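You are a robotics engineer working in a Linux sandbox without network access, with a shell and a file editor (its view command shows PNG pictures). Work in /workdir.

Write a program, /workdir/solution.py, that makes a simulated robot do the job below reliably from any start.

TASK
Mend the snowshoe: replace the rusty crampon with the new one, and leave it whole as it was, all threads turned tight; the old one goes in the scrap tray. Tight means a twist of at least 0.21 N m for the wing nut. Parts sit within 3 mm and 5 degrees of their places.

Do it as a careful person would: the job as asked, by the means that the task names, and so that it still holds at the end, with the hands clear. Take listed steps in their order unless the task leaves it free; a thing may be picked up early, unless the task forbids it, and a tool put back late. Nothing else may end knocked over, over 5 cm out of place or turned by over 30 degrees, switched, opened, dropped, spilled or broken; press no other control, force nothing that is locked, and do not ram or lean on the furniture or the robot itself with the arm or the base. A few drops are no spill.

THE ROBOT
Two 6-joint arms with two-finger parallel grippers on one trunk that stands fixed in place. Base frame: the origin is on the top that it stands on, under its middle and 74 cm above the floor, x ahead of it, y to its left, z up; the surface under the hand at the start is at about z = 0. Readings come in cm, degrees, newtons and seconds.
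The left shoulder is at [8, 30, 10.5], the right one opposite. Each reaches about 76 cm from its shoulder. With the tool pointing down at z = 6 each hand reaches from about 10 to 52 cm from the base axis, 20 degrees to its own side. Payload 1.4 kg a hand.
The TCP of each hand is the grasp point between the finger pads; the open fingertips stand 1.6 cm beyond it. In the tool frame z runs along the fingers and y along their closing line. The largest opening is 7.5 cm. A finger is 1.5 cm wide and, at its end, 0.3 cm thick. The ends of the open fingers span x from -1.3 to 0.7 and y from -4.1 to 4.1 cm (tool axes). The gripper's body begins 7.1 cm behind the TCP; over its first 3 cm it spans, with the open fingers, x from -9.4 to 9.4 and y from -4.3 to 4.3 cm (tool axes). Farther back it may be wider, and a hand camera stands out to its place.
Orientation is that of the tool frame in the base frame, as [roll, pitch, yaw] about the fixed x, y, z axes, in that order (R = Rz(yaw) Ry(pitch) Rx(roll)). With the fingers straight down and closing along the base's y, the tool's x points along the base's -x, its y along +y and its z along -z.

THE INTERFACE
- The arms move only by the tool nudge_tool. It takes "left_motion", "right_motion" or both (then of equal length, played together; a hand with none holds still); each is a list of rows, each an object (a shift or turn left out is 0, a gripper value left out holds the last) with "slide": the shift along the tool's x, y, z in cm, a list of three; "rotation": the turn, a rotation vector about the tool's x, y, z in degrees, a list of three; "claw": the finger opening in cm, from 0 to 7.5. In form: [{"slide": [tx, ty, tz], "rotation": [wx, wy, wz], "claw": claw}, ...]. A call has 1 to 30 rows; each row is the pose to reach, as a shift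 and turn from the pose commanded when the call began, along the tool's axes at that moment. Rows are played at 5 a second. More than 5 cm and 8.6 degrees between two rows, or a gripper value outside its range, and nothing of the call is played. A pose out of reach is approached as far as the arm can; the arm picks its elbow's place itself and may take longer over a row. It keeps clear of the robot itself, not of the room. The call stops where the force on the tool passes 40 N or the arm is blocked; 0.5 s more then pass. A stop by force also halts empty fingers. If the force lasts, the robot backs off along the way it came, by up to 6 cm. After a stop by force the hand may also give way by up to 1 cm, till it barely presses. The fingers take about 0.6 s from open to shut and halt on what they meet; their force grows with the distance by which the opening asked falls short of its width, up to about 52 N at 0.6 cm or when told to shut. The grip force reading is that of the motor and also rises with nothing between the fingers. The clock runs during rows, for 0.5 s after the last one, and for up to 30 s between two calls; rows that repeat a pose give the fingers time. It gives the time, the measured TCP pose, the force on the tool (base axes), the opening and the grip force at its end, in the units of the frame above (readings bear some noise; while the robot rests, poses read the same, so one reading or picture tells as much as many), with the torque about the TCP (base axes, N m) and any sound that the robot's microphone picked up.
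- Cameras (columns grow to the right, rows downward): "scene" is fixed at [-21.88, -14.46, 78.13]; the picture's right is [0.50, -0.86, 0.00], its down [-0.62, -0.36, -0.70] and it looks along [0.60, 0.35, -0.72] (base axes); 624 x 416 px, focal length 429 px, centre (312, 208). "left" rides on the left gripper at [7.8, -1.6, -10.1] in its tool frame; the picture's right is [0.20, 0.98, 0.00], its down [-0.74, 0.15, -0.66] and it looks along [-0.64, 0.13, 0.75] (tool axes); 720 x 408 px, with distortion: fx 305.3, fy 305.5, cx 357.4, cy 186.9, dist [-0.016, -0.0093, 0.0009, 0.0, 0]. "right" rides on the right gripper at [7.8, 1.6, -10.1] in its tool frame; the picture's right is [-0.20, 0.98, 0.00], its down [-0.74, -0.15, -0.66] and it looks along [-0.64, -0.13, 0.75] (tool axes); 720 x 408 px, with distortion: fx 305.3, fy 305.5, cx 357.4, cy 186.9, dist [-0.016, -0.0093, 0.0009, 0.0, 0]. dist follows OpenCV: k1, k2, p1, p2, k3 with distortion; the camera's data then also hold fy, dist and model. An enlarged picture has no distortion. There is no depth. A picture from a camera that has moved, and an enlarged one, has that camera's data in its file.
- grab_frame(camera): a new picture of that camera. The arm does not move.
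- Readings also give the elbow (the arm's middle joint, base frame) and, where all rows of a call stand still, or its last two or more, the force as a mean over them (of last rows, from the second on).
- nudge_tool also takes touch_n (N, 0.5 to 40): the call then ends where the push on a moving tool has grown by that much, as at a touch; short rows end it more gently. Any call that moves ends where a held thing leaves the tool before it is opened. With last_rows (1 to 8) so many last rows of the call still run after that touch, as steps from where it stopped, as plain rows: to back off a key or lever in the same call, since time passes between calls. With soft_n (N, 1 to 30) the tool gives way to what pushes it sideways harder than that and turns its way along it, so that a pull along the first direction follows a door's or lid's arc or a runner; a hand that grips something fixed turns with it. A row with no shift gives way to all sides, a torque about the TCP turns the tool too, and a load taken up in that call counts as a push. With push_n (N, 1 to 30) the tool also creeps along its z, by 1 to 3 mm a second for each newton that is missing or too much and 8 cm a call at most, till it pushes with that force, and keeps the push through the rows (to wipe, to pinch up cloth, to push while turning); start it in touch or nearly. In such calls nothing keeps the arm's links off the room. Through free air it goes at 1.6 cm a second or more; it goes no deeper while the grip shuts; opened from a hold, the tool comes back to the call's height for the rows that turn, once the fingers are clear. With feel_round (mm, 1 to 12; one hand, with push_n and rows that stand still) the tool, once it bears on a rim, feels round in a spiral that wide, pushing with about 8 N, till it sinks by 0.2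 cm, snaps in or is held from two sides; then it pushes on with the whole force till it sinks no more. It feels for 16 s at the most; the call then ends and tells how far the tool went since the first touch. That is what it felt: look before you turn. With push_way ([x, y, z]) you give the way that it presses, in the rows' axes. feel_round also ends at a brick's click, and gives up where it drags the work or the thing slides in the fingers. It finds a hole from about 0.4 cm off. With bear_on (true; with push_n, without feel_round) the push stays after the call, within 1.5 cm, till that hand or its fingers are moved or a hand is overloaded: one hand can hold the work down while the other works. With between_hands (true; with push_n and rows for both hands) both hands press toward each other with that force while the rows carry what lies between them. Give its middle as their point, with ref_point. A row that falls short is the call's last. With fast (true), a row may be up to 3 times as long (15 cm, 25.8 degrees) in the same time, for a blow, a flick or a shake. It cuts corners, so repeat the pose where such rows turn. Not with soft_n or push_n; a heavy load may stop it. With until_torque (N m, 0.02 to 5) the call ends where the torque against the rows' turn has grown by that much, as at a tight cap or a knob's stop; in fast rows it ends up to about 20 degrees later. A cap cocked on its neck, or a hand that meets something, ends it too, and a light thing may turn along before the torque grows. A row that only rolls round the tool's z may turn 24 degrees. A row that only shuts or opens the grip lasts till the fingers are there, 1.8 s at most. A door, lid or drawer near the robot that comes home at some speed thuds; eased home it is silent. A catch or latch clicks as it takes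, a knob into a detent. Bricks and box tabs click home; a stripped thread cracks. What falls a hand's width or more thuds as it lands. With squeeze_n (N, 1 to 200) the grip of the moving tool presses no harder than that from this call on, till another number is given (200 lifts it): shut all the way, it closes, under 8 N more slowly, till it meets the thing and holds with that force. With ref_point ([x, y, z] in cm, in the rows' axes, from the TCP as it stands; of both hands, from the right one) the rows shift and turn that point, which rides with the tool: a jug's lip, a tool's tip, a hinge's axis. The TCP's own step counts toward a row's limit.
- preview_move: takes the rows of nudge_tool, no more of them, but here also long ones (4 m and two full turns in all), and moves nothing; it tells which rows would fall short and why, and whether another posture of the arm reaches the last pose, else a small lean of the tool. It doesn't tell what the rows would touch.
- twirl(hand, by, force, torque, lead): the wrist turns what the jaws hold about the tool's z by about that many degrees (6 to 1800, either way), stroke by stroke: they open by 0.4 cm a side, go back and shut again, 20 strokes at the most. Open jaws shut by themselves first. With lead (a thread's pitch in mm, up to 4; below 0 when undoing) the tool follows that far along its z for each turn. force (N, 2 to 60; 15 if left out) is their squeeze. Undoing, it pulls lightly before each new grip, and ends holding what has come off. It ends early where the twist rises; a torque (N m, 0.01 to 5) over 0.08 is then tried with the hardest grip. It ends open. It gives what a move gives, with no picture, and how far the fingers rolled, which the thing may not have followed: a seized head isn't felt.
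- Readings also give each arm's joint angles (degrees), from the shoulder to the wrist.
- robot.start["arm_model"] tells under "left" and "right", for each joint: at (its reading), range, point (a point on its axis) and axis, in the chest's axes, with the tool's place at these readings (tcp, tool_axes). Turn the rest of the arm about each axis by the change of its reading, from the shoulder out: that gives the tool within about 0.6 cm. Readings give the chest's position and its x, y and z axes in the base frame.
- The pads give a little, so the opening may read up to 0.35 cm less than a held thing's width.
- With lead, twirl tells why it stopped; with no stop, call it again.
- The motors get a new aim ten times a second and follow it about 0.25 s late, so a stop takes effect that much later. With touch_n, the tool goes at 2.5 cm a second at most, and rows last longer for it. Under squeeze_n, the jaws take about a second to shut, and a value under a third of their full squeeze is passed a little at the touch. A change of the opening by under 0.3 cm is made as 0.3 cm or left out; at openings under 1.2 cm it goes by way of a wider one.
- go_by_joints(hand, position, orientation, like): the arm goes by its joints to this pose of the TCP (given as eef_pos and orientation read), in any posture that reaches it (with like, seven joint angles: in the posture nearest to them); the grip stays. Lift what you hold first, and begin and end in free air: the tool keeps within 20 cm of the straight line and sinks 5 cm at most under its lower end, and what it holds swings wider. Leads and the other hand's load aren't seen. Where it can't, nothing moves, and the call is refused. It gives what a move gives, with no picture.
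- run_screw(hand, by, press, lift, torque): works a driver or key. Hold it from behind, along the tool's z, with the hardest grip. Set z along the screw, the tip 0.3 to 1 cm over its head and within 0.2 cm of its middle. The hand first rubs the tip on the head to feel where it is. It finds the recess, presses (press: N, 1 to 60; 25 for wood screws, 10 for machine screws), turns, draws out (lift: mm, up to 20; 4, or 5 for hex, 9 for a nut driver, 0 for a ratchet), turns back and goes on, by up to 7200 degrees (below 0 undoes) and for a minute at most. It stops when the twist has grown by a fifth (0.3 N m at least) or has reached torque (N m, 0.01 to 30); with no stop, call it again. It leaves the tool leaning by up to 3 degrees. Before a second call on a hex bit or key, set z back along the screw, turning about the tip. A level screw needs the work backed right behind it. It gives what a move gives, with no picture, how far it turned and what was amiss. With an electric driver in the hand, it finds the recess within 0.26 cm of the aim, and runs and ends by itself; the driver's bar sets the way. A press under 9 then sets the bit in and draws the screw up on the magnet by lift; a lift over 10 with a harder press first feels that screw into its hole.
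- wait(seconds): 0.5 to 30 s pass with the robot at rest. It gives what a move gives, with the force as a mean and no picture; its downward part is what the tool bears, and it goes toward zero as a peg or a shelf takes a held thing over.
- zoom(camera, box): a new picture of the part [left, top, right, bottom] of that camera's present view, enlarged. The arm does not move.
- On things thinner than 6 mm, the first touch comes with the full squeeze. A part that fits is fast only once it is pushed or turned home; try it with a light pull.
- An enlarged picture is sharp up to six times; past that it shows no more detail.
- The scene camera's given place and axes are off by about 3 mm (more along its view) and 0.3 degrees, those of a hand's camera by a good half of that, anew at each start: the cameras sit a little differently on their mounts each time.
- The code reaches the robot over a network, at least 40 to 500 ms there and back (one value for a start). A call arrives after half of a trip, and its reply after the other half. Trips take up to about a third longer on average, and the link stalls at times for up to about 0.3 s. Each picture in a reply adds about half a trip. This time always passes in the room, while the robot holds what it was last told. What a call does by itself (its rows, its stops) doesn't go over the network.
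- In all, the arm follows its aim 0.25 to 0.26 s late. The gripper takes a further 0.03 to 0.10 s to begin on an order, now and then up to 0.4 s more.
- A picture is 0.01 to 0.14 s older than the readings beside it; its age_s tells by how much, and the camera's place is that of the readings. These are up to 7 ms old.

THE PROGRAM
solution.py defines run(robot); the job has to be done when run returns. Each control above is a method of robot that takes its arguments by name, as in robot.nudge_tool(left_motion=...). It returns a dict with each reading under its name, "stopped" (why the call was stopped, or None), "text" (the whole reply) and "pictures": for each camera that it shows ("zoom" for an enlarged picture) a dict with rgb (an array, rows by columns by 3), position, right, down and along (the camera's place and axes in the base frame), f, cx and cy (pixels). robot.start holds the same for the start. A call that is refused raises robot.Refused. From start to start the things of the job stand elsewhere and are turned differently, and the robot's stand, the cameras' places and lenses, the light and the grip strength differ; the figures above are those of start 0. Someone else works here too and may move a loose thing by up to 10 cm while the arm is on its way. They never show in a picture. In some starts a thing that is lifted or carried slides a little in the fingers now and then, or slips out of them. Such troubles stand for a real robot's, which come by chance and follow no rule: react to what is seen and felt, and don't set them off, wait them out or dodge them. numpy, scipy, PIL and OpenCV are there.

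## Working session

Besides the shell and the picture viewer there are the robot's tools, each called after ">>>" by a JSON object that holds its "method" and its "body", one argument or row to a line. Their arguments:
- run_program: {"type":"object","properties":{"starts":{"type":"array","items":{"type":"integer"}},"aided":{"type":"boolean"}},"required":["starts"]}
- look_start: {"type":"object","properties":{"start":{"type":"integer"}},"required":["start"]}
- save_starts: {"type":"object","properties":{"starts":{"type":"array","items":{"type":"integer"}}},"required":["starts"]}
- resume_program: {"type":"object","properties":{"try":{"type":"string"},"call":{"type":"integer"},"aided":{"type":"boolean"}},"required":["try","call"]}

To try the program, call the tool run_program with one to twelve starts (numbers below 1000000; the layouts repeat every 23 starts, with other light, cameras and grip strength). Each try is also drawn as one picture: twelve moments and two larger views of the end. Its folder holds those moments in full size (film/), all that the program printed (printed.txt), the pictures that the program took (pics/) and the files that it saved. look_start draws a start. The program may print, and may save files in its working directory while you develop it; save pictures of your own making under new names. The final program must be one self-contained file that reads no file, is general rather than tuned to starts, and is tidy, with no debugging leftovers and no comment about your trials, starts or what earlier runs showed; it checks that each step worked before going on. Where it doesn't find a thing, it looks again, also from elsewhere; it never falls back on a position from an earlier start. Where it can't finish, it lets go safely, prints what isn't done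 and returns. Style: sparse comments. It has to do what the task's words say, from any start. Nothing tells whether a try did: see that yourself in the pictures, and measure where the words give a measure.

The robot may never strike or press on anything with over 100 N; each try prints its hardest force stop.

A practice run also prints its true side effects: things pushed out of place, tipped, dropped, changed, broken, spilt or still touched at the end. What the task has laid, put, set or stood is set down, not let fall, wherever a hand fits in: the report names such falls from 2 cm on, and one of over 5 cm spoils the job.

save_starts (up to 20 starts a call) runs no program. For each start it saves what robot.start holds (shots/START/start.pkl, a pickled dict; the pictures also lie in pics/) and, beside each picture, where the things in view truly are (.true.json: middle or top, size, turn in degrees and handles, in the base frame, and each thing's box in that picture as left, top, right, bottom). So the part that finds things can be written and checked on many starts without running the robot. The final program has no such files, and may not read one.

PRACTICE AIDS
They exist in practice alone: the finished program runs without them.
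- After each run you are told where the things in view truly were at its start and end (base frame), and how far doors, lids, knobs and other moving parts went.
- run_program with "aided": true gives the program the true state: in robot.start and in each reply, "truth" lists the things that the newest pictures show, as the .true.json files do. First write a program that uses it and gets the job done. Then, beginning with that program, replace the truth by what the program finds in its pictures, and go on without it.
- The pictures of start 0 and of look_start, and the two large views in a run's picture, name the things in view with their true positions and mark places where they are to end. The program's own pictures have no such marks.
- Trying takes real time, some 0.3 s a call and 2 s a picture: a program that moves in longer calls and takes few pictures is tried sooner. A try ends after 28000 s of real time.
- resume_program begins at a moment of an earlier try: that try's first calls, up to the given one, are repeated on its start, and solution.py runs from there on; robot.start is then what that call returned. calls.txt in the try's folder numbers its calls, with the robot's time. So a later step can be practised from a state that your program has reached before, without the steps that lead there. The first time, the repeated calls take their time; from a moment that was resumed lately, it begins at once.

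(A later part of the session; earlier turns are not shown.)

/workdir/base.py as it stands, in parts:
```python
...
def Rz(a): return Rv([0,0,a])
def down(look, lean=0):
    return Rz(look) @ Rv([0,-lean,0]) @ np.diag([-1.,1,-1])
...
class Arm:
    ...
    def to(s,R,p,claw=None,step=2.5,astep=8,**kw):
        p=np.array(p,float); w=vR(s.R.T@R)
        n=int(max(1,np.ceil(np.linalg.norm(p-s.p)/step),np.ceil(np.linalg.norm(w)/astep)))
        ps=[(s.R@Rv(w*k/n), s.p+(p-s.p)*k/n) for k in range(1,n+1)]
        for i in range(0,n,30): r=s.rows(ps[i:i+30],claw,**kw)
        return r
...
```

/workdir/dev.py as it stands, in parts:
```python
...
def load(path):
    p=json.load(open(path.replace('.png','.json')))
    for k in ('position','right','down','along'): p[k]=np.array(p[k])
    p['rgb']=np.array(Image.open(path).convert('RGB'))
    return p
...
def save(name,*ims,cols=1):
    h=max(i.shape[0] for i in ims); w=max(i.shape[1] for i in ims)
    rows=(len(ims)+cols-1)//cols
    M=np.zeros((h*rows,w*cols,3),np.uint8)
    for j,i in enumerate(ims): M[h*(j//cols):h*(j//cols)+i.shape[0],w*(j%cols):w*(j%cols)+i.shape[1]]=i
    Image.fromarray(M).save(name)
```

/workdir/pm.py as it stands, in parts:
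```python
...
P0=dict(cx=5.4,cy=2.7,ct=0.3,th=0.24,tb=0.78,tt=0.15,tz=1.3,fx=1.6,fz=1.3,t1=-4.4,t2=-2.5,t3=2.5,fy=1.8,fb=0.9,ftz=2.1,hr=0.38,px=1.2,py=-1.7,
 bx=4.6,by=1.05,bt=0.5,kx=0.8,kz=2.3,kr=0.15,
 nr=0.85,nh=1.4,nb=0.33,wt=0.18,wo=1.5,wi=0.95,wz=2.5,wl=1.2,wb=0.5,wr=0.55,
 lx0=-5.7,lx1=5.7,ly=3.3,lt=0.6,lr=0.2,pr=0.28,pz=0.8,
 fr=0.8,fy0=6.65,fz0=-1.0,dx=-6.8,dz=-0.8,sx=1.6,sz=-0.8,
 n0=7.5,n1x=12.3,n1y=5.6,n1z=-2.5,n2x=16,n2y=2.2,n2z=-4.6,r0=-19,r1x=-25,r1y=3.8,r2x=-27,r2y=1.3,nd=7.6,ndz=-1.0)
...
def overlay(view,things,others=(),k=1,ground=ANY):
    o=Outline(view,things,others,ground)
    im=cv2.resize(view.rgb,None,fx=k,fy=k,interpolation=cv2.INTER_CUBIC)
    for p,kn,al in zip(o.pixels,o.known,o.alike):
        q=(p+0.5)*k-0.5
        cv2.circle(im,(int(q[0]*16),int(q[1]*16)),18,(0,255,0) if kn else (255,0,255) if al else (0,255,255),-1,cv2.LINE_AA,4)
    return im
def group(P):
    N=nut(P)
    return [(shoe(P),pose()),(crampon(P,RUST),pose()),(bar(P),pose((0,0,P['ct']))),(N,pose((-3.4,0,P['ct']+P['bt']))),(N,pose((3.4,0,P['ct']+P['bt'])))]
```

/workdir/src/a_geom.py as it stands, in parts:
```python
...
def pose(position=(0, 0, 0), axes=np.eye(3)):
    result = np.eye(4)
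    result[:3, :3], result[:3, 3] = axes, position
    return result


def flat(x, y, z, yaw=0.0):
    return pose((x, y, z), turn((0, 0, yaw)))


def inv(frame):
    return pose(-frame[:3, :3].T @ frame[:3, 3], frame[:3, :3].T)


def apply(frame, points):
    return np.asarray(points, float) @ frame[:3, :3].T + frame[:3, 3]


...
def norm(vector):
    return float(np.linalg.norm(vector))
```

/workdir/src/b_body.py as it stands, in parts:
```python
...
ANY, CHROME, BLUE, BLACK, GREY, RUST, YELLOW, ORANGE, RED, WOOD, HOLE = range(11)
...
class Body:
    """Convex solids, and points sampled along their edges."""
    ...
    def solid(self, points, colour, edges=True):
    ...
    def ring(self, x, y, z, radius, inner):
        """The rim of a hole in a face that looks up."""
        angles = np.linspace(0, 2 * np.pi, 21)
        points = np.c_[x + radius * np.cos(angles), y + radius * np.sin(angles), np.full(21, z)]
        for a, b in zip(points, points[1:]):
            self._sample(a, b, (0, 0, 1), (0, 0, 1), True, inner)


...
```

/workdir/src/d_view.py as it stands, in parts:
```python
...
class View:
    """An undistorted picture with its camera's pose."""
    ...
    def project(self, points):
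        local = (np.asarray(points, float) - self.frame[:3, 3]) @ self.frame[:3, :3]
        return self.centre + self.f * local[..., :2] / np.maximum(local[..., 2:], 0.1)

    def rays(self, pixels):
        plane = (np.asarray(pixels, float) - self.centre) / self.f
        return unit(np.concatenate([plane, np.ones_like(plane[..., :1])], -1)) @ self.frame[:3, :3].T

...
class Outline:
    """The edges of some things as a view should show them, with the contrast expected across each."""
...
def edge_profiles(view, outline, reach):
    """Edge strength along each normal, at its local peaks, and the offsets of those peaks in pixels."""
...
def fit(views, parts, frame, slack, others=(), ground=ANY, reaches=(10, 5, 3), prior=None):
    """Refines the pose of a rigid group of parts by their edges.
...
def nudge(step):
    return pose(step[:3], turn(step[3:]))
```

View /workdir/v/a.png

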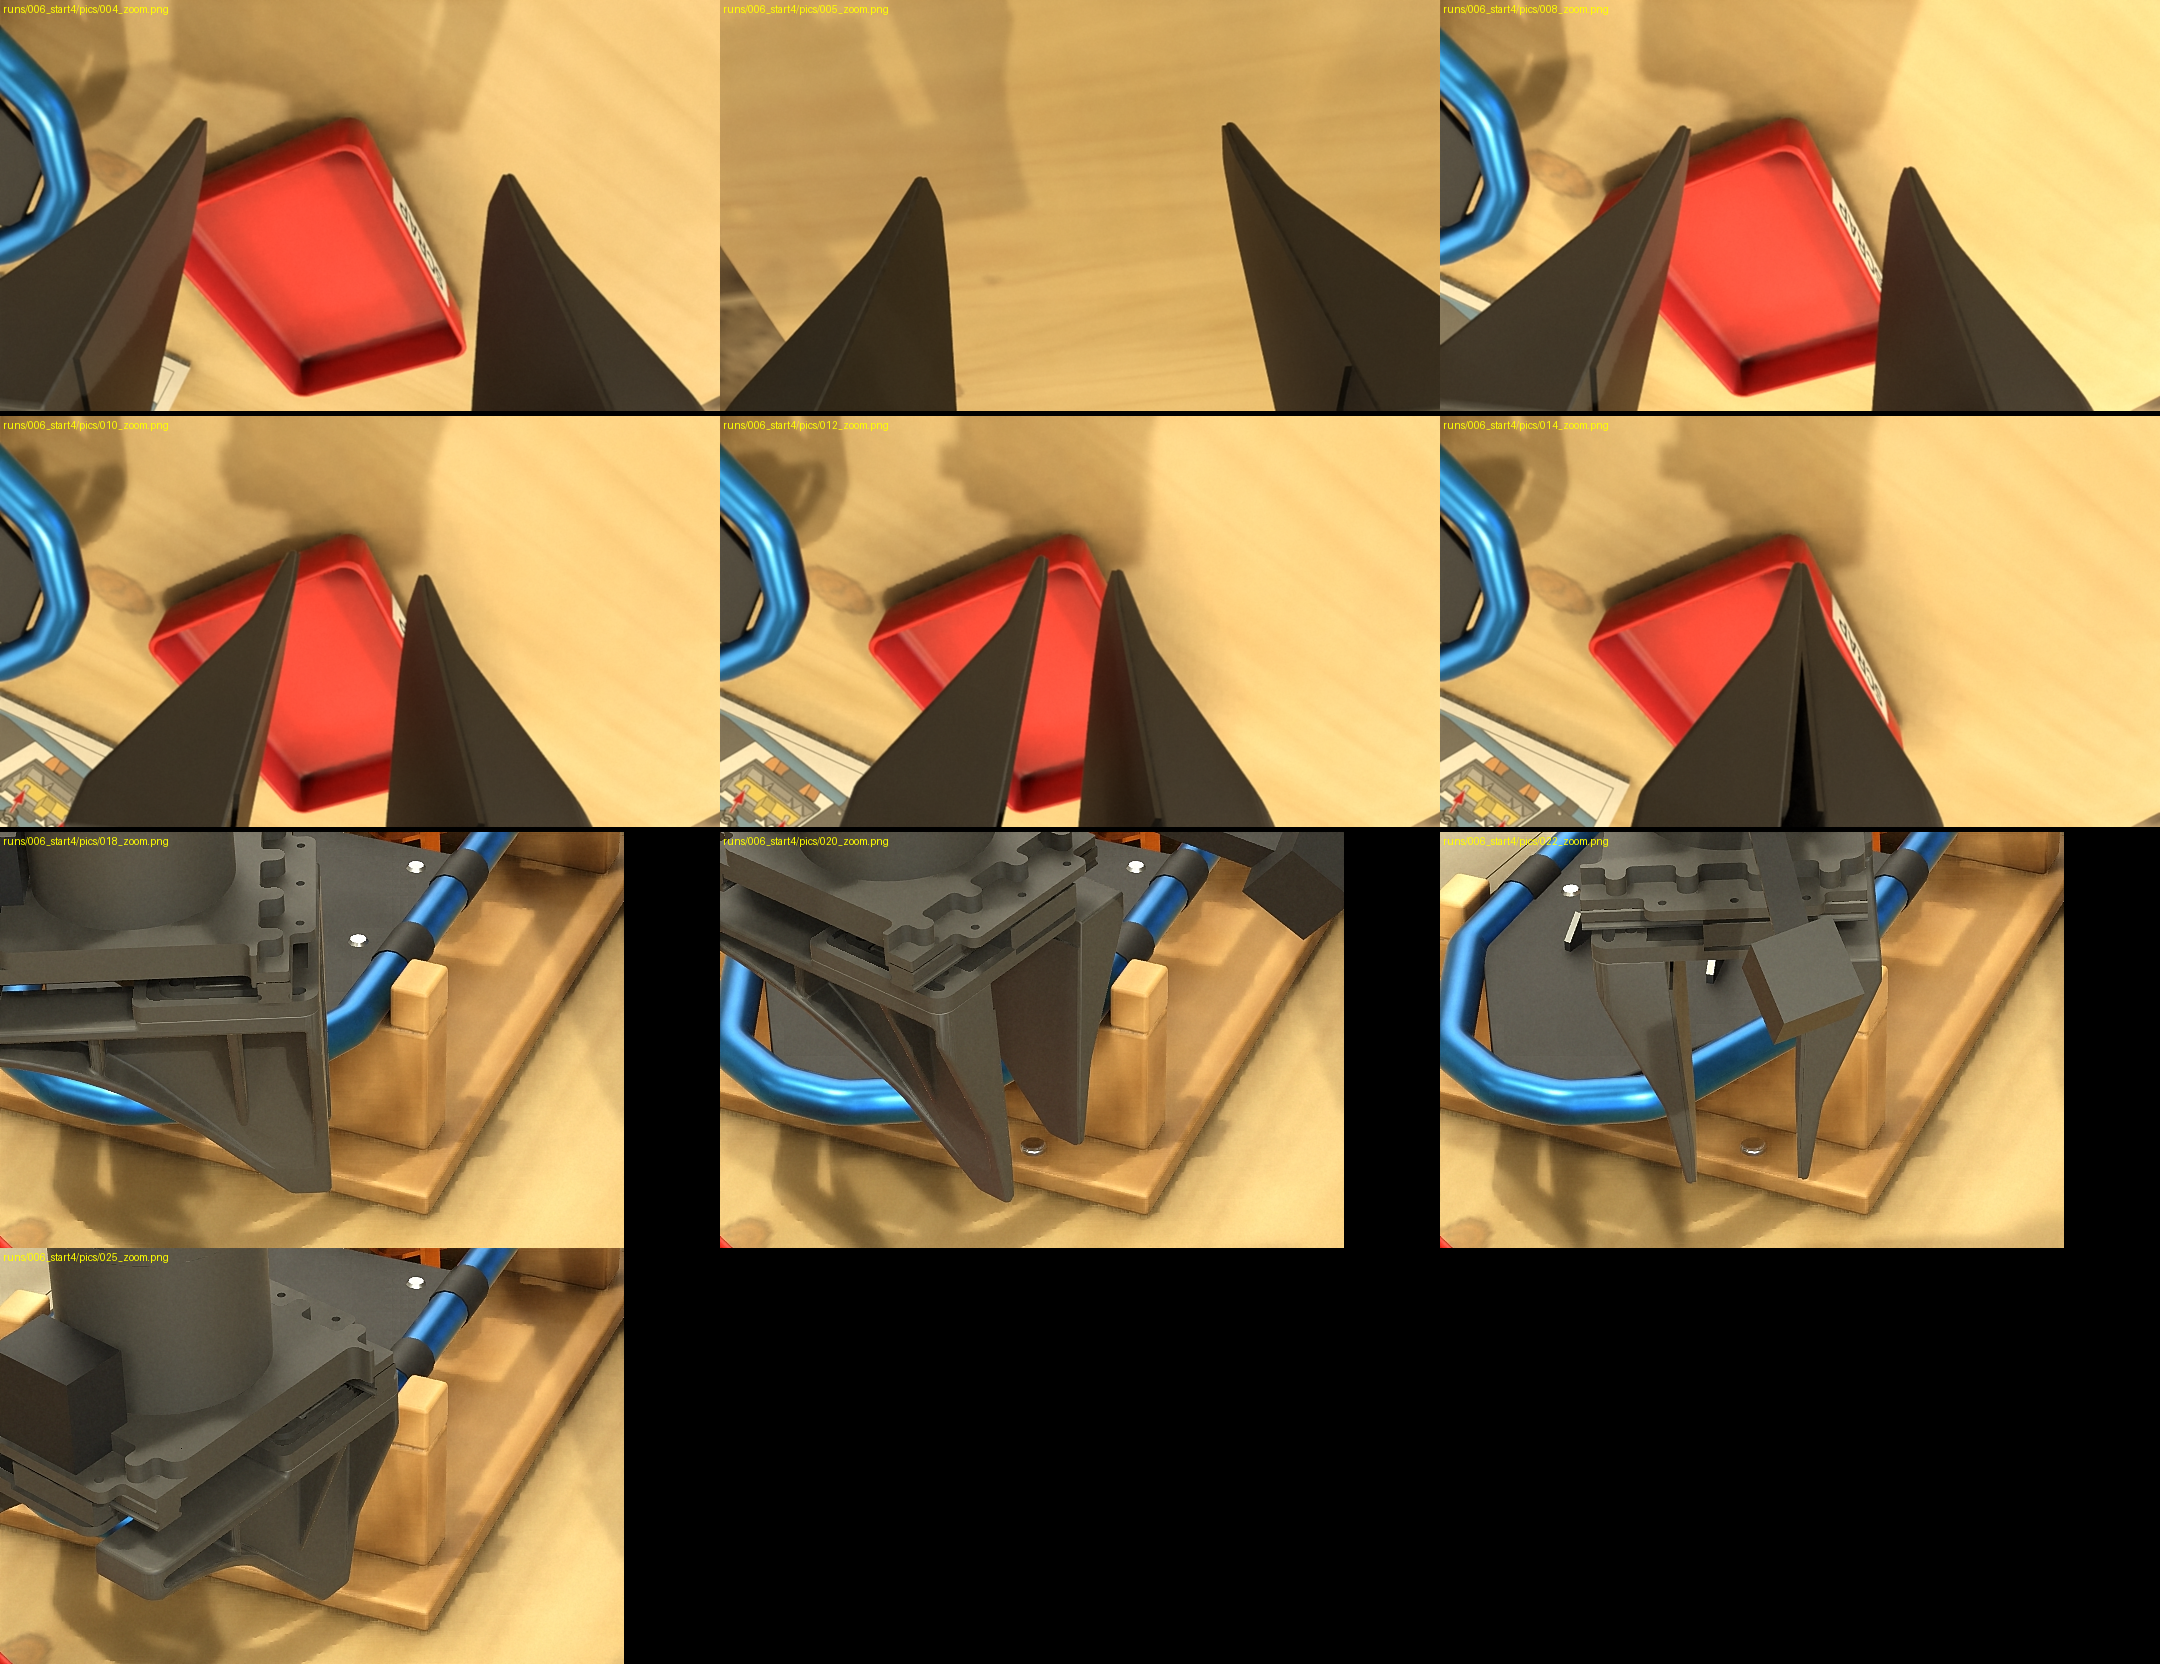

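```bash
cd /workdir; cat >> pm.py <<'E'
from scipy.spatial import cKDTree
def allsamples(parts):
    return np.vstack([np.c_[apply(p,b.samples[:,:3]),b.samples[:,3:6]@p[:3,:3].T] for b,p in parts])
def bundle(P,names,model,obs,iters=5,reach=(8,6,4,3,3),sig=0.1,slack=[1,1,1,6,6,6],ground=ANY):
    """obs: list of dict(view,T,key(pose share id),arg, others)"""
    P=dict(P); Pst=dict(P)
    keys=sorted({o['key'] for o in obs})
    for it in range(iters):
        cache={}
        def get(n,arg):
            if (n,arg) not in cache:
                Q=dict(P)
                if n: Q[n]+=0.004
                G=model(Q,arg); s=allsamples(G); cache[n,arg]=(G,s,cKDTree(s[:,:3]))
            return cache[n,arg]
        rows=[]; NP=len(names)+6*len(keys)
        for ob in obs:
            v,T=ob['view'],ob['T']; G,s0,tree0=get(None,ob.get('arg'))
            o=Outline(v,[(b,T@p) for b,p in G],ob.get('others',()),ground)
            loc=apply(inv(T),o.points); tan=s0[tree0.query(loc)[1],3:]
            J=np.zeros((len(loc),NP))
            for j,n in enumerate(names):
                _,s,tree=get(n,ob.get('arg'))
                idx=tree.query(loc,k=5)[1]
                d=s[idx,:3]-loc[:,None]; t=s[idx,3:]
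                d-= (d*t).sum(2,keepdims=True)*t
                cost=np.linalg.norm(d,axis=2)+(np.abs((t*tan[:,None]).sum(2))<0.999)
                best=cost.argmin(1); dd=d[np.arange(len(loc)),best]*(cost.min(1)<0.02)[:,None]
                J[:,j]=((v.project(apply(T,loc+dd))-o.pixels)*o.normals).sum(1)/0.004
            k=len(names)+6*keys.index(ob['key'])
            for j,st in enumerate(np.eye(6)):
                J[:,k+j]=((v.project(apply(T@nudge(st*.01),loc))-o.pixels)*o.normals).sum(1)/.01
            rows.append((J,*edge_profiles(v,o,reach[it]),o.weights))
        J,peaks,offs,W=(np.concatenate(c) for c in zip(*rows))
        stiff=np.r_[np.full(len(names),1/sig**2),np.tile(1/np.square(slack),len(keys))]
        step=np.zeros(NP)
        for width in np.geomspace(reach[it]*.6,max(.8,reach[it]*.2),8):
            miss=offs-(J@step)[:,None]; pull=peaks**2*np.exp(-.5*(miss/width)**2); pull/=pull.sum(1,keepdims=True)+.03
            w=.25*W*pull.sum(1); tg=(pull*offs).sum(1)/np.maximum(pull.sum(1),1e-9)
            H=J.T@(J*w[:,None])+np.diag(stiff); step=np.linalg.solve(H,J.T@(w*tg))
        sd=np.sqrt(np.diag(np.linalg.inv(H)))
        for j,n in enumerate(names): P[n]+=step[j]
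        for ob in obs:
            k=len(names)+6*keys.index(ob['key']); ob['T']=ob['T']@nudge(step[k:k+6])
    print(' '.join(f'{n}={P[n]:.3f}({Pst[n]:g},±{sd[j]:.3f})' for j,n in enumerate(names)))
    return P
F0=dict(xf=0.6,xb=-0.55,zt=1.6,tt=0.25,kz=-0.6,kxf=0.7,kxb=-3.0,kt=0.55,ki=0.05,bz=-4.6,bxf=0.9,bt=2.3,bi=0.25,bxb=-6.5,bxo=0.4)
def finger(P):
    g=type('o',(),P); b=Body(0.15)
    tip=[(x,y,g.zt) for x in (g.xf,g.xb) for y in (0,g.tt)]
    knee=[(g.kxf,g.ki,g.kz),(g.kxb,g.ki,g.kz),(g.kxf,g.kt,g.kz),(g.kxb,g.kt,g.kz)]
    base=[(g.bxf,g.bi,g.bz),(g.bxb,g.bi,g.bz),(g.bxo,g.bt,g.bz),(g.bxb,g.bt/2,g.bz)]
    b.solid(tip+knee,BLACK); b.solid(knee+base,BLACK)
    b2=Body(0.15); m=np.array([1,-1,1])
    b2.solid(np.array(tip+knee)*m,BLACK); b2.solid(np.array(knee+base)*m,BLACK)
    return b,b2
def fingers(P,gap):
    a,b=finger(P); return [(a,pose((0,gap/2,0))),(b,pose((0,-gap/2,0)))]
def toolpose(r,h='left'):
    return pose(r[h+'_eef_pos'],Rotation.from_euler('xyz',r[h+'_orientation'],degrees=True).as_matrix())
E
cat > t2.py <<'E'
from pm import *
import pickle
log=pickle.load(open('runs/006_start4/log.pkl','rb'))
obs=[]
# put each view in tool frame
for r,n in zip(log,['004','008','010','012','014']):
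    v=View(load(f'runs/006_start4/pics/{n}_zoom.png')); v.frame=inv(toolpose(r))@v.frame
    print(v.frame[:3,3].round(3),v.frame[:3,:3].T.round(4).tolist())
    obs.append(dict(view=v,T=pose(),key=0,arg=r['left_finger_gap']))
def tri(pts,sign):
    A=[];b=[]
    for ob,px in zip(obs,pts):
        if px is None: continue
        v=ob['view']; d=v.rays(px); o=v.frame[:3,3]-np.array([0,sign*ob['arg']/2,0]); M=np.eye(3)-np.outer(d,d); A.append(M); b.append(M@o)
    return np.linalg.lstsq(np.vstack(A),np.concatenate(b),rcond=None)[0].round(2)
print('tipL',tri([(200,119),(1684-1440,127),(293,551-416),(1042-720,557-416),(1799-1440,564-416)],-1))
print('tipR',tri([(508,175),(1910-1440,168),(424,576-416),(1117-720,571-416),(1801-1440,564-416)],1))
print('kneeL',tri([(138,181),(1632-1440,186),(257,614-416),(1008-720,624-416),(1771-1440,630-416)],-1))
print('kneeR',tri([(560,247),(1955-1440,240),(464,650-416),(1153-720,645-416),(1830-1440,636-416)],1))
print('baseL',tri([None,None,(88,775-416),(855-720,786-416),(1642-1440,791-416)],-1))
print('backR',tri([(489,208),(1892-1440,201),(411,607-416),(1105-720,602-416),None],1))
save('v/a.png',*[overlay(o['view'],fingers(F0,o['arg'])) for o in obs[::2]],cols=2)
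E
python3 t2.py
```

```text
[  7.669  -1.667 -10.123] [[0.2029, 0.9792, -0.0001], [-0.7388, 0.153, -0.6563], [-0.6426, 0.1333, 0.7545]]
[  7.669  -1.667 -10.123] [[0.2035, 0.9791, 0.0], [-0.7386, 0.1535, -0.6564], [-0.6427, 0.1335, 0.7544]]
[  7.665  -1.658 -10.113] [[0.2033, 0.9791, 0.0001], [-0.7386, 0.1534, -0.6564], [-0.6427, 0.1334, 0.7544]]
[  7.669  -1.667 -10.123] [[0.2031, 0.9791, 0.0001], [-0.7387, 0.1534, -0.6563], [-0.6426, 0.1332, 0.7545]]
[  7.665  -1.658 -10.123] [[0.2031, 0.9792, 0.0002], [-0.7388, 0.1533, -0.6563], [-0.6426, 0.1331, 0.7545]]
tipL [ 0.77 -0.19  1.08]
tipR [ 0.76 -0.03  1.06]
kneeL [ 0.89 -0.76 -1.69]
kneeR [ 0.75  0.58 -1.5 ]
baseL [ 1.06 -2.44 -5.85]
backR [-0.62  0.06  1.55]
```

```bash
cd /workdir; cat > t2.py <<'E'
from pm import *
import pickle
log=pickle.load(open('runs/006_start4/log.pkl','rb'))
obs=[]
for r,n in zip(log,['004','008','010','012','014']):
    v=View(load(f'runs/006_start4/pics/{n}_zoom.png')); v.frame=inv(toolpose(r))@v.frame
    obs.append(dict(view=v,T=pose((0,-0.1,0)),key=0,arg=r['left_finger_gap']))
F=dict(F0,xf=0.7,xb=-0.55,zt=1.3,tt=.15,kz=-1.5,kxf=0.8,kxb=-3.2,kt=0.66,bz=-5.8,bxo=1.0,bxf=1.0,bt=2.35,bxb=-7,bi=0.3)
F=bundle(F,list(F),fingers,obs,iters=8,reach=(12,10,8,6,4,3,3,3),sig=0.3,slack=[.001,.3,.001,.001,.001,.001],ground=WOOD)
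print(obs[0]['T'][:3,3])
save('v/a.png',*[overlay(o['view'],[(b,o['T']@p) for b,p in fingers(F,o['arg'])]) for o in obs[::2]],cols=2)
json.dump(F,open('F.json','w'))
E
python3 t2.py
```

```text
xf=0.633(0.7,±0.020) xb=-0.520(-0.55,±0.053) zt=1.262(1.3,±0.028) tt=0.249(0.15,±0.015) kz=-1.308(-1.5,±0.040) kxf=0.607(0.8,±0.020) kxb=-2.848(-3.2,±0.054) kt=0.730(0.66,±0.017) ki=0.080(0.05,±0.007) bz=-5.646(-5.8,±0.020) bxf=0.590(1,±0.025) bt=2.574(2.35,±0.016) bi=0.367(0.3,±0.008) bxb=-6.471(-7,±0.179) bxo=0.569(1,±0.024)
[-1.94741279e-06 -8.66159159e-02  3.16185540e-06]
```

View /workdir/v/a.png

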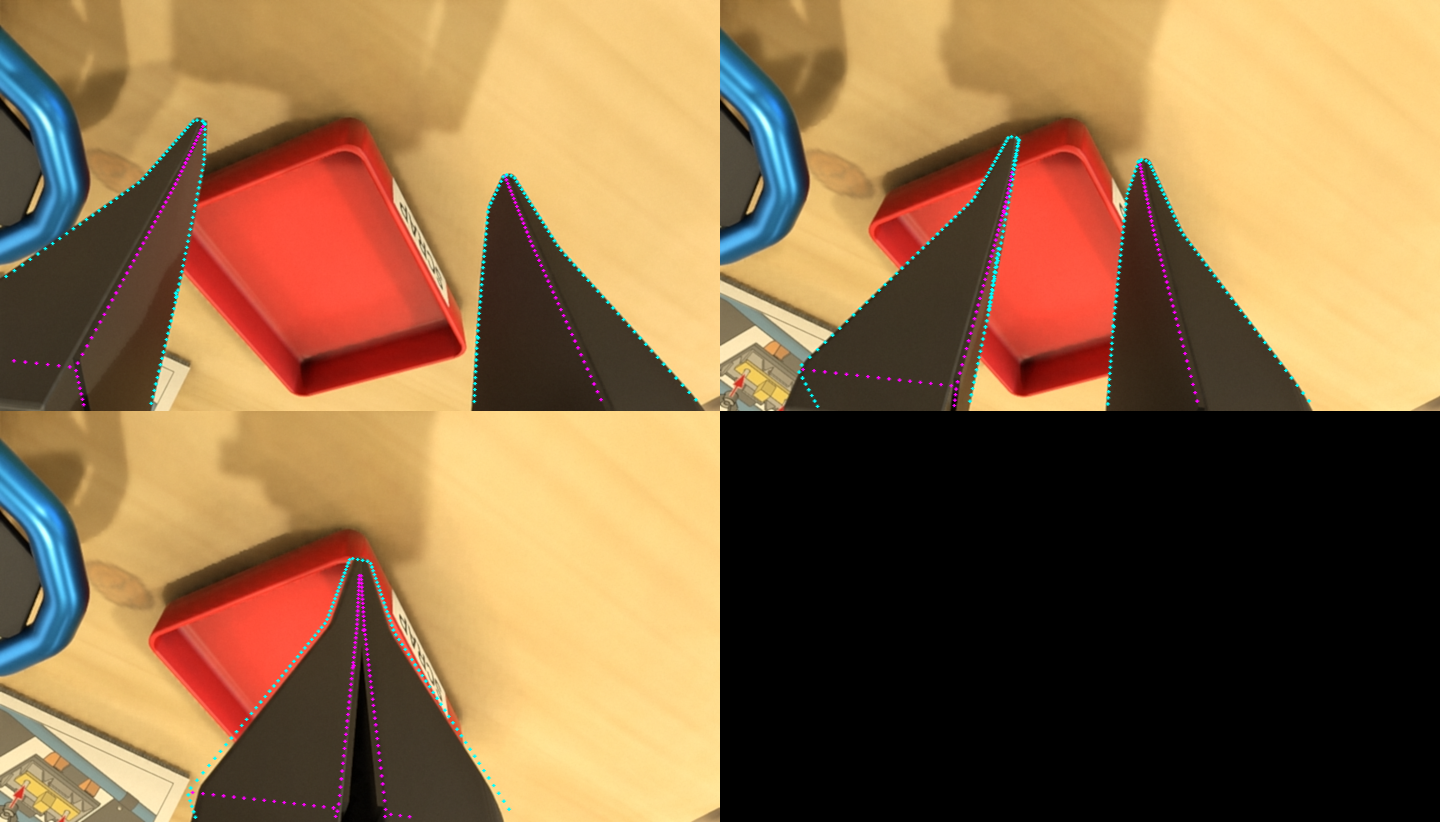

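```bash
cd /workdir; sed -i "s/'012','014'/'012'/" t2.py; cat >> t2.py <<'E'
res=[]
for i in range(23):
    s=pickle.load(open(f'shots/{i}/start.pkl','rb'))
    for h in ('left','right'):
        v=View(s['pictures'][h]); v.frame=inv(toolpose(s,h))@v.frame
        T,sh=fit([v],fingers(F,s[h+'_finger_gap']),pose(),[.3,.3,.3,.1,.1,.1],reaches=(10,6,3,3))
        res.append([*T[:3,3],sh,*v.frame[:3,3]*(1,1 if h=='left' else -1,1)])
res=np.array(res); np.set_printoptions(precision=2,suppress=True,linewidth=150)
print(res[:10]); print(res.mean(0),res.std(0))
print((res[:,:3]-res[:,4:]).std(0))
E
python3 t2.py
```

```text
xf=0.628(0.7,±0.021) xb=-0.524(-0.55,±0.054) zt=1.266(1.3,±0.028) tt=0.253(0.15,±0.016) kz=-1.304(-1.5,±0.041) kxf=0.609(0.8,±0.020) kxb=-2.852(-3.2,±0.055) kt=0.727(0.66,±0.017) ki=0.081(0.05,±0.008) bz=-5.548(-5.8,±0.021) bxf=0.602(1,±0.027) bt=2.564(2.35,±0.018) bi=0.355(0.3,±0.009) bxb=-6.387(-7,±0.176) bxo=0.535(1,±0.025)
[-1.41093041e-06 -8.52612731e-02  4.50199554e-06]
[[ -0.09   0.12   0.16   0.63   7.72  -1.52 -10.12]
 [  0.17  -0.14   0.18   0.68   7.8   -1.57 -10.1 ]
 [ -0.05  -0.09   0.27   0.69   7.66  -1.62 -10.11]
 [ -0.01   0.03   0.07   0.67   7.79  -1.59 -10.11]
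 [  0.23  -0.17  -0.02   0.66   7.74  -1.71 -10.15]
 [  0.32   0.22  -0.15   0.67   7.81  -1.65 -10.12]
 [ -0.08  -0.08   0.26   0.66   7.72  -1.7  -10.13]
 [  0.01   0.09   0.37   0.65   7.79  -1.66 -10.12]
 [ -0.04  -0.02   0.02   0.64   7.64  -1.6  -10.13]
 [  0.05  -0.07  -0.     0.67   7.79  -1.63 -10.12]]
[  0.01  -0.02   0.16   0.67   7.75  -1.6  -10.13] [0.16 0.15 0.15 0.02 0.07 0.06 0.02]
[0.15 0.14 0.14]
```

```bash
cd /workdir; cat >> pm.py <<'E'
F1=dict(xf=0.63,xb=-0.52,zt=1.43,tt=0.25,kz=-1.14,kxf=0.61,kxb=-2.85,kt=0.73,ki=0.08,bz=-5.4,bxf=0.6,bt=2.56,bi=0.355,bxb=-6.4,bxo=0.54)
E
cat > t3.py <<'E'
from pm import *
G=group(P0)
S=flat(33.5,10,7.8,-90)
obs=[]
CAMT=None
s=__import__('pickle').load(open('shots/22/start.pkl','rb'))
v=View(s['pictures']['left']); CAM=inv(toolpose(s))@v.frame; v.frame=CAM
Tf,sh=fit([v],fingers(F1,7.5),pose(),[.3,.3,.3,.1,.1,.1],reaches=(10,6,3,3))
for k,(n,m) in enumerate([('003','004'),('008','009'),('013','014'),('017','018'),('022','023'),('026','027')]):
    v=View(load(f'runs/005_start22/pics/{n}_zoom.png')); v2=View(load(f'runs/005_start22/pics/{m}_zoom.png'))
    oth=[(b,v.frame@inv(CAM)@Tf@p) for b,p in fingers(F1,7.5)]
    T=S@nudge(np.array([.35,-.15,.1,0,-2.6,.5]))
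    T,sh=fit([v],G[1:3],T,[1,1,1,6,6,6],oth,reaches=(25,15,10,5))
    obs+= [dict(view=v,T=T,key=k,others=oth),dict(view=v2,T=T,key=k,others=oth)]
P=dict(P0)
names='ct th tb tt tz fx fz t1 t2 t3 fy fb ftz hr px py bx by bt kx kz kr nr nh nb wt wo wi wz wl wb wr lx0 lx1 ly lt lr pr pz fr fy0 fz0 dx dz sx sz'.split()
P=bundle(P,names,lambda Q,a:group(Q),obs,iters=6,reach=(14,10,8,5,4,3))
json.dump(P,open('P.json','w'))
G=group(P)
save('v/a.png',*[overlay(o['view'],[(b,o['T']@p) for b,p in G],o['others']) for o in (obs[0],obs[4],obs[9],obs[10])],cols=2)
E
time python3 t3.py
```

```text
ct=0.309(0.3,±0.006) th=0.256(0.24,±0.002) tb=0.779(0.78,±0.005) tt=0.152(0.15,±0.004) tz=1.480(1.3,±0.008) fx=1.593(1.6,±0.005) fz=1.275(1.3,±0.008) t1=-4.411(-4.4,±0.004) t2=-2.507(-2.5,±0.004) t3=2.512(2.5,±0.008) fy=1.805(1.8,±0.007) fb=0.883(0.9,±0.012) ftz=2.080(2.1,±0.018) hr=0.375(0.38,±0.007) px=1.192(1.2,±0.009) py=-1.699(-1.7,±0.008) bx=4.601(4.6,±0.003) by=1.047(1.05,±0.002) bt=0.490(0.5,±0.005) kx=0.789(0.8,±0.004) kz=2.216(2.3,±0.007) kr=0.016(0.15,±0.009) nr=0.863(0.85,±0.001) nh=1.295(1.4,±0.004) nb=0.332(0.33,±0.002) wt=0.192(0.18,±0.001) wo=1.491(1.5,±0.002) wi=0.891(0.95,±0.004) wz=2.461(2.5,±0.005) wl=1.079(1.2,±0.010) wb=0.562(0.5,±0.012) wr=0.530(0.55,±0.006) lx0=-5.697(-5.7,±0.005) lx1=5.676(5.7,±0.010) ly=3.385(3.3,±0.004) lt=0.506(0.6,±0.017) lr=0.185(0.2,±0.012) pr=0.302(0.28,±0.017) pz=0.626(0.8,±0.026) fr=0.752(0.8,±0.003) fy0=6.608(6.65,±0.007) fz0=-0.819(-1,±0.013) dx=-6.415(-6.8,±0.008) dz=-0.693(-0.8,±0.015) sx=1.614(1.6,±0.005) sz=-0.617(-0.8,±0.012)
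real	0m32.648s
user	0m33.215s
sys	0m0.318s
```

View /workdir/v/a.png

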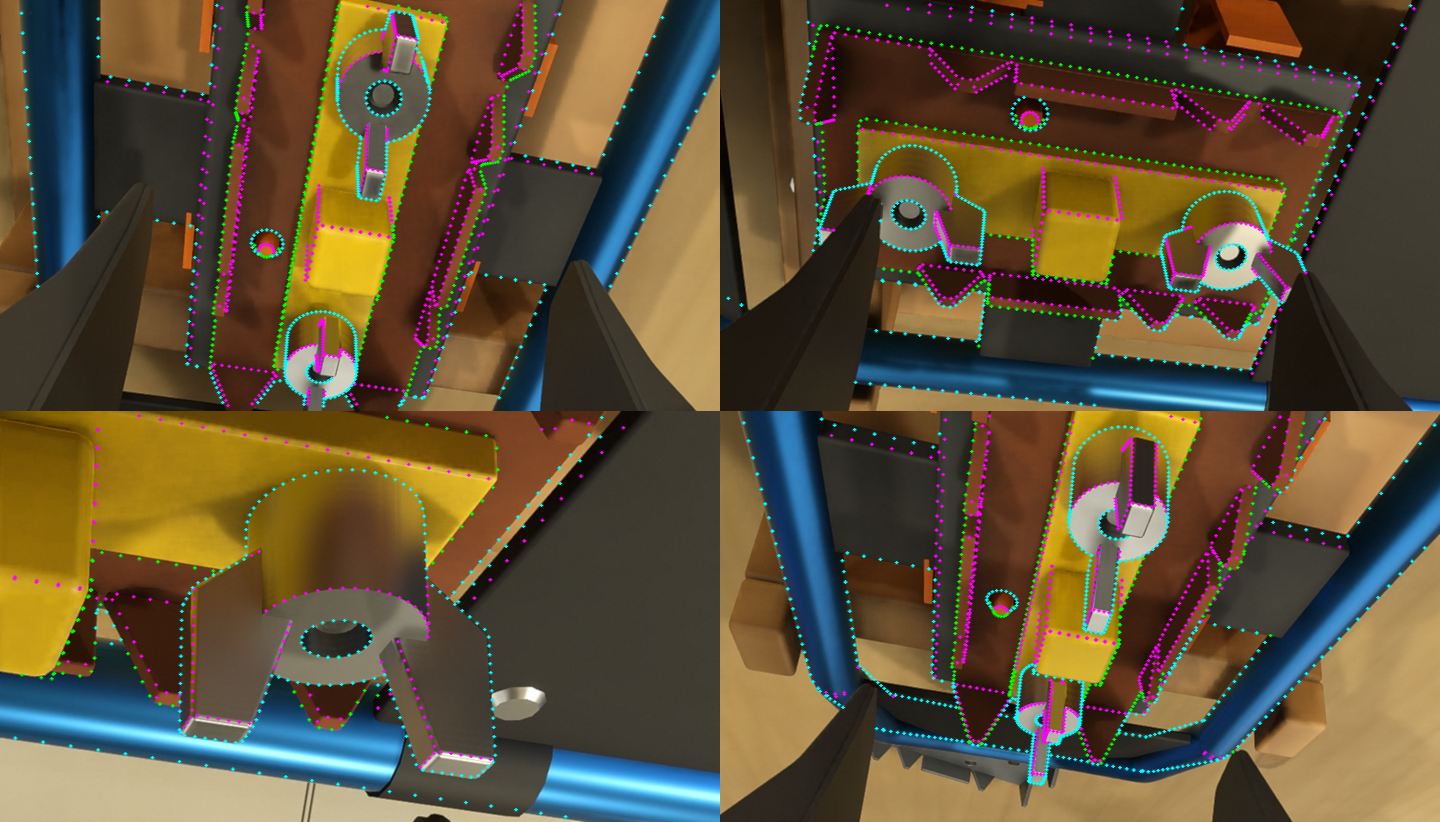

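```bash
cd /workdir; cat >> pm.py <<'E'
P1=dict(P0,ct=.3,th=.25,tb=.79,tz=1.49,fz=1.29,ftz=2.09,hr=.375,kx=.79,kz=2.25,kr=.1,nr=.863,nh=1.3,wt=.195,wo=1.495,wi=.9,wz=2.48,wl=1.1,wb=.56,wr=.53,ly=3.39,lt=.5,pr=.3,pz=.65,fr=.75,fy0=6.6,fz0=-.81,dx=-6.45,dz=-.68,sz=-.62)
import pickle
def truth(i):
    t={}
    for c in ('scene','left','right'):
        for o in json.load(open(f'shots/{i}/pics/000_{c}.true.json'))['things']:
            if 'centre' in o: t.setdefault(o['name'],[]).append(o) if o['centre'] not in [q['centre'] for q in t.get(o['name'],[])] else 0
    return t
def trueS(i):
    t=truth(i); o=t['snowshoe'][0]; return flat(*o['centre'][:2],7.8,o['yaw'])@pose((5.42,0,0))
E
cat > t4.py <<'E'
from pm import *
G=group(P1); obs=[]
for i in range(23):
    s=pickle.load(open(f'shots/{i}/start.pkl','rb')); v=View(s['pictures']['scene']); S=trueS(i)
    T,sh=fit([v],G,S,[.4,.4,.4,.3,.3,.3],reaches=(5,3,3))
    obs.append(dict(view=v,T=T,key=i))
    if i in (4,22,6):
        v=View(load(f'runs/003_start{i}/pics/003_zoom.png')); obs+= [dict(view=v,T=T,key=i)]*1
    print(i,v.frame[:3,3].round(0),round(v.f),(T[:3,3]-S[:3,3]).round(2),round(sh,2),s['left_eef_pos'],s['left_orientation'][2],s['right_eef_pos'],s['right_orientation'][2])
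names='n0 n1x n1y n1z n2x n2y n2z r0 r1x r1y r2x r2y'.split()
P=bundle(P1,names,lambda Q,a:group(Q),obs,iters=8,reach=(8,6,5,4,3,3,3,3),sig=0.5,slack=[.4,.4,.4,.3,.3,.3])
json.dump(P,open('P.json','w'))
G=group(P)
save('v/a.png',*[overlay(o['view'],[(b,o['T']@p) for b,p in G[:1]]) for o in obs if o['view'].f>1000],cols=2)
E
time python3 t4.py
```

```text
0 [-22. -14.  78.] 429 [0.49 0.92 0.56] 0.81 [39.8, 29.59, 12.72] -179.9 [39.85, -29.6, 12.76] -179.8
1 [  1. -48.  89.] 450 [ 0.89  0.27 -0.14] 0.78 [39.51, 29.61, 11.75] -179.9 [39.74, -29.58, 12.06] 179.9
2 [ -0.  32. 112.] 519 [-0.14  0.15 -0.03] 0.75 [39.65, 29.56, 11.3] -180.0 [39.81, -29.66, 11.99] -179.1
3 [-78. 149.  68.] 572 [ 0.43 -0.31  0.48] 0.67 [39.65, 29.58, 11.7] -180.0 [39.57, -29.65, 12.25] -179.8
4 [ -3. 100.  58.] 1369 [ 0.43 -0.18  0.13] 0.74 [39.76, 29.55, 10.87] -180.0 [39.81, -29.6, 12.43] 179.9
5 [-11.  16. 151.] 572 [ 0.02 -0.4  -0.44] 0.76 [39.61, 29.58, 12.34] -179.9 [39.9, -29.62, 12.72] 179.9
6 [-26.  -2. 100.] 1405 [0.4  0.03 0.13] 0.49 [39.64, 29.59, 11.97] -180.0 [23.76, -46.16, 12.6] 179.9
7 [-52.  28. 108.] 572 [ 0.15  0.19 -0.29] 0.74 [39.66, 29.56, 11.57] 180.0 [39.71, -29.65, 12.14] -179.3
8 [-36.  14.  79.] 507 [ 0.25  0.42 -0.38] 0.75 [39.72, 29.55, 11.52] -180.0 [38.86, -22.02, 12.06] -179.9
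9 [50. 95. 75.] 443 [-0.1  -0.41  0.49] 0.68 [39.7, 29.62, 12.32] -179.9 [39.78, -30.13, 12.81] 179.6
10 [  7.  46. 136.] 572 [ 0.08 -0.23  0.23] 0.76 [39.82, 29.58, 11.4] -179.8 [39.62, -30.13, 12.3] 179.5
11 [ -9. -59.  71.] 492 [-0.41  0.24 -0.17] 0.81 [39.74, 29.55, 11.51] -180.0 [39.66, -29.62, 12.06] 179.9
12 [ 73. 148. 109.] 572 [-0.47 -0.17  0.32] 0.68 [39.9, 29.53, 12.22] -180.0 [39.54, -29.54, 12.29] -179.9
13 [-20. -24.  78.] 436 [-0.09  0.51 -0.22] 0.85 [39.4, 29.58, 12.51] 180.0 [39.89, -29.93, 12.76] 179.5
14 [-59. -37. 102.] 572 [-0.09  0.72 -0.29] 0.73 [39.73, 29.54, 10.62] 180.0 [39.73, -29.58, 12.06] 179.8
15 [-67.   5.  90.] 572 [ 0.33  0.29 -0.21] 0.77 [39.64, 29.59, 11.51] -179.9 [39.71, -29.62, 12.11] 179.9
16 [-32.  98.  48.] 568 [ 0.86 -0.03 -0.47] 0.73 [39.72, 29.41, 11.63] 180.0 [39.69, -29.55, 12.07] -179.9
17 [-28.  11.  87.] 474 [-0.07  0.41  0.27] 0.76 [39.64, 29.52, 11.69] 179.9 [39.76, -29.92, 12.23] -179.6
18 [  2. -38.  95.] 572 [-0.12  0.76 -0.14] 0.78 [39.6, 29.59, 11.53] -179.9 [39.72, -29.52, 12.04] 179.9
19 [-62. -55.  45.] 572 [ 0.35  0.36 -0.27] 0.77 [39.73, 29.57, 11.59] -179.9 [39.74, -30.11, 12.1] 179.4
20 [-62.  12. 105.] 572 [ 0.06 -0.61 -0.23] 0.74 [39.68, 29.6, 11.51] -179.9 [39.67, -29.59, 12.07] -179.2
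21 [-60. -43. 109.] 572 [ 0.13  0.27 -0.26] 0.67 [39.65, 29.61, 11.47] -179.9 [39.82, -29.59, 12.02] -180.0
22 [  4.  26. 113.] 1442 [0.37 0.26 0.58] 0.77 [39.66, 29.58, 11.53] -180.0 [39.74, -29.58, 12.06] 179.9
n0=7.470(7.5,±0.052) n1x=12.474(12.3,±0.043) n1y=5.529(5.6,±0.025) n1z=-2.000(-2.5,±0.036) n2x=15.758(16,±0.024) n2y=2.472(2.2,±0.037) n2z=-3.805(-4.6,±0.031) r0=-19.265(-19,±0.027) r1x=-25.067(-25,±0.043) r1y=3.962(3.8,±0.030) r2x=-26.565(-27,±0.032) r2y=1.276(1.3,±0.050)
real	0m28.711s
user	0m31.912s
sys	0m1.220s
```

View /workdir/v/a.png

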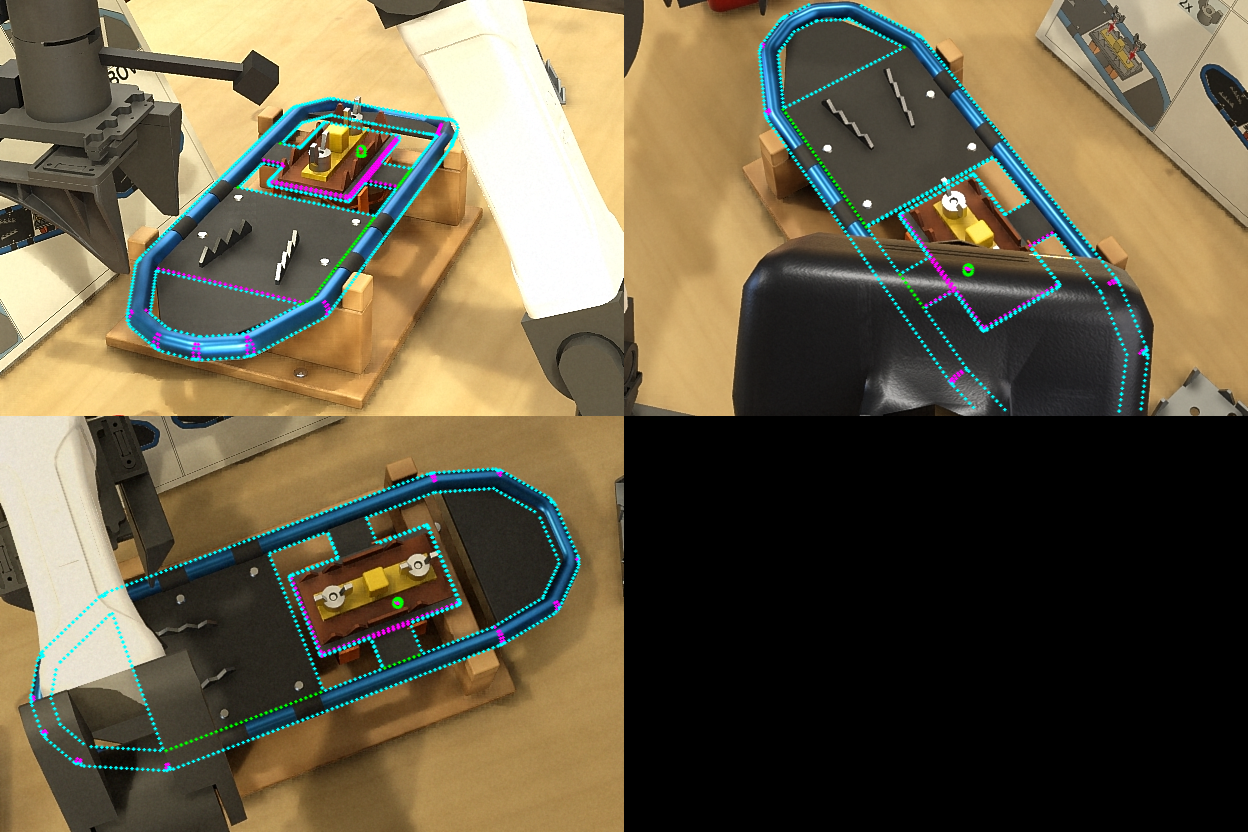

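```bash
cd /workdir; cat > src/c_parts.py <<'E'


PLATE_Z = 7.8
STUDS = (-3.4, 3.4)
STUD_TOP = 2.0
CRAMPON_THICK, BAR_THICK = 0.3, 0.5
KEY = (1.2, -1.7)
FRAME_HALF = [(-26.8, 0.7, -0.81), (-25.07, 3.96, -0.81), (-19.27, 6.6, -0.81), (7.5, 6.6, -0.81),
              (12.5, 5.53, -2.0), (15.8, 2.47, -3.8)]
FRAME_LOOP = np.array(FRAME_HALF + [(x, -y, z) for x, y, z in FRAME_HALF[::-1]])


def make_shoe():
    """The snowshoe about the middle of its binding plate's face, with x toward the nose."""
    body = Body(0.3)
    body.solid([(x * (5.69 - dx), y * (3.39 - dy), z) for x in (-1, 1) for y in (-1, 1)
                for dx, dy, z in ((0.11, 0.11, 0), (0, 0.11, -0.11), (0.11, 0, -0.11), (0, 0.11, -0.39),
                                  (0.11, 0, -0.39), (0.11, 0.11, -0.5))], BLACK)
    body.rod([((*KEY, 0), 0.3), ((*KEY, 0.4), 0.3), ((*KEY, 0.65), 0.18)], ORANGE)
    for a, b in zip(FRAME_LOOP, np.roll(FRAME_LOOP, 1, 0)):
        body.rod([(a, 0.75), (b, 0.75)], BLUE)
    deck = [(-6.45, 6.6), (-19.27, 6.6), (-24.5, 3.5), (-26.5, 0.5)]
    body.solid([(x, s * y, z) for x, y in deck for s in (-1, 1) for z in (-0.88, -0.68)], BLACK)
    body.solid([(x, s * y, z + dz) for x, y, z in FRAME_HALF[3:] for s in (-1, 1) for dz in (-0.1, 0.1)], BLACK, False)
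    body.box((-1.61, 1.61), (-6.6, 6.6), (-0.92, -0.62), BLACK)
    return body


def make_stud():
    body = Body(0.08)
    body.rod([((0, 0, 0), 0.3), ((0, 0, STUD_TOP - 0.15), 0.3), ((0, 0, STUD_TOP), 0.2)], CHROME)
    return body


def make_crampon(colour):
    body = Body(0.2)
    body.box((-5.4, 5.4), (-2.7, 2.7), (0, CRAMPON_THICK), colour)
    for s in (-1, 1):
        ys = (s * 2.7, s * 2.45)
        body.box((-1.6, 1.6), ys, (CRAMPON_THICK, 1.29), colour)
        for x in (-4.4, -2.5, 2.5):
            body.solid([(x + k * half, y, z) for k in (-1, 1) for y in ys
                        for half, z in ((0.79, CRAMPON_THICK), (0.15, 1.49))], colour)
        body.solid([(x, s * 1.8 + k * half, z) for k in (-1, 1) for x in (5.15, 5.4)
                    for half, z in ((0.9, CRAMPON_THICK), (0.15, 2.09))], colour)
    for x, y in ((STUDS[0], 0), (STUDS[1], 0), KEY):
        body.ring(x, y, CRAMPON_THICK, 0.375, ANY)
    return body


def make_bar():
    body = Body(0.15)
    body.box((-4.6, 4.6), (-1.05, 1.05), (0, BAR_THICK), YELLOW)
    body.solid([(x * (0.79 - dx), y * (0.79 - dy), z) for x in (-1, 1) for y in (-1, 1)
                for dx, dy, z in ((0.06, 0.06, 2.25), (0, 0.06, 2.19), (0.06, 0, 2.19), (0, 0.06, 0.4), (0.06, 0, 0.4))],
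               YELLOW)
    for x in STUDS:
        body.ring(x, 0, BAR_THICK, 0.375, ANY)
    return body


def make_nut():
    body = Body(0.1)
    body.rod([((0, 0, 0), 0.863), ((0, 0, 1.3), 0.863)], CHROME, 24)
    body.ring(0, 0, 1.3, 0.33, ANY)
    wing = ((0.53, 1.3), (0.9, 2.48), (1.495, 2.48), (1.495, 1.1), (0.81, 0.56), (0.53, 0.56))
    for s in (-1, 1):
        body.solid([(s * x, y, z) for y in (-0.195, 0.195) for x, z in wing], CHROME)
    return body


def make_finger(side):
    body = Body(0.15)
    tip = [(x, y, 1.43) for x in (0.63, -0.52) for y in (0, 0.25)]
    knee = [(x, y, -1.14) for x in (0.61, -2.85) for y in (0.08, 0.73)]
    root = [(0.6, 0.355, -5.4), (-6.4, 0.355, -5.4), (0.54, 2.56, -5.4), (-6.4, 1.28, -5.4)]
    body.solid(np.multiply(tip + knee, (1, side, 1)), BLACK)
    body.solid(np.multiply(knee + root, (1, side, 1)), BLACK)
    body.box((-9.4, 0.7), (side * -4.0, side * 2.6), (-9.0, -5.9), BLACK, False)
    return body


SHOE, STUD, BAR, NUT = make_shoe(), make_stud(), make_bar(), make_nut()
OLD, NEW = make_crampon(RUST), make_crampon(GREY)
FINGERS = {side: make_finger(side) for side in (-1, 1)}


def fingers(gap, tool=np.eye(4)):
    return [(body, tool @ pose((0, side * gap / 2, 0))) for side, body in FINGERS.items()]
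E
cat > e4.py <<'E'
def run(robot):
    L=Arm(robot,'left')
    o=[t for t in robot.start['truth'] if t['name']=='rusty crampon'][0]
    C=np.array(o['centre']); az=np.degrees(np.arctan2(C[1]-30,C[0]-6))
    log=[]
    L.to(down(0),L.p+[-3,0,4.5])
    rng=np.random.default_rng(1)
    def shot(R,p):
        L.to(R,p)
        r=L.r
        pic=robot.zoom(camera='left',box=[110,0,610,283])['pictures']['zoom']
        log.append((r,pic))
    for d in (-90,-45,0,45,90,45,0,-45,-90): shot(down(az+d),[C[0],C[1],14])
    for k in range(16):
        look=az+rng.uniform(-80,80); lean=rng.uniform(0,30)
        back=rng.uniform(-4,4)+lean*0.15
        p=np.r_[C[:2]-back*Rz(look)[:2,0]+rng.uniform(-5,5)*Rz(look)[:2,1],15+rng.uniform(0,1+lean*.15)]
        shot(down(look,lean),p)
    pickle.dump((robot.start,log),open('log.pkl','wb'))
E
cat base.py e4.py > solution.py
```

```text
(no output)
```

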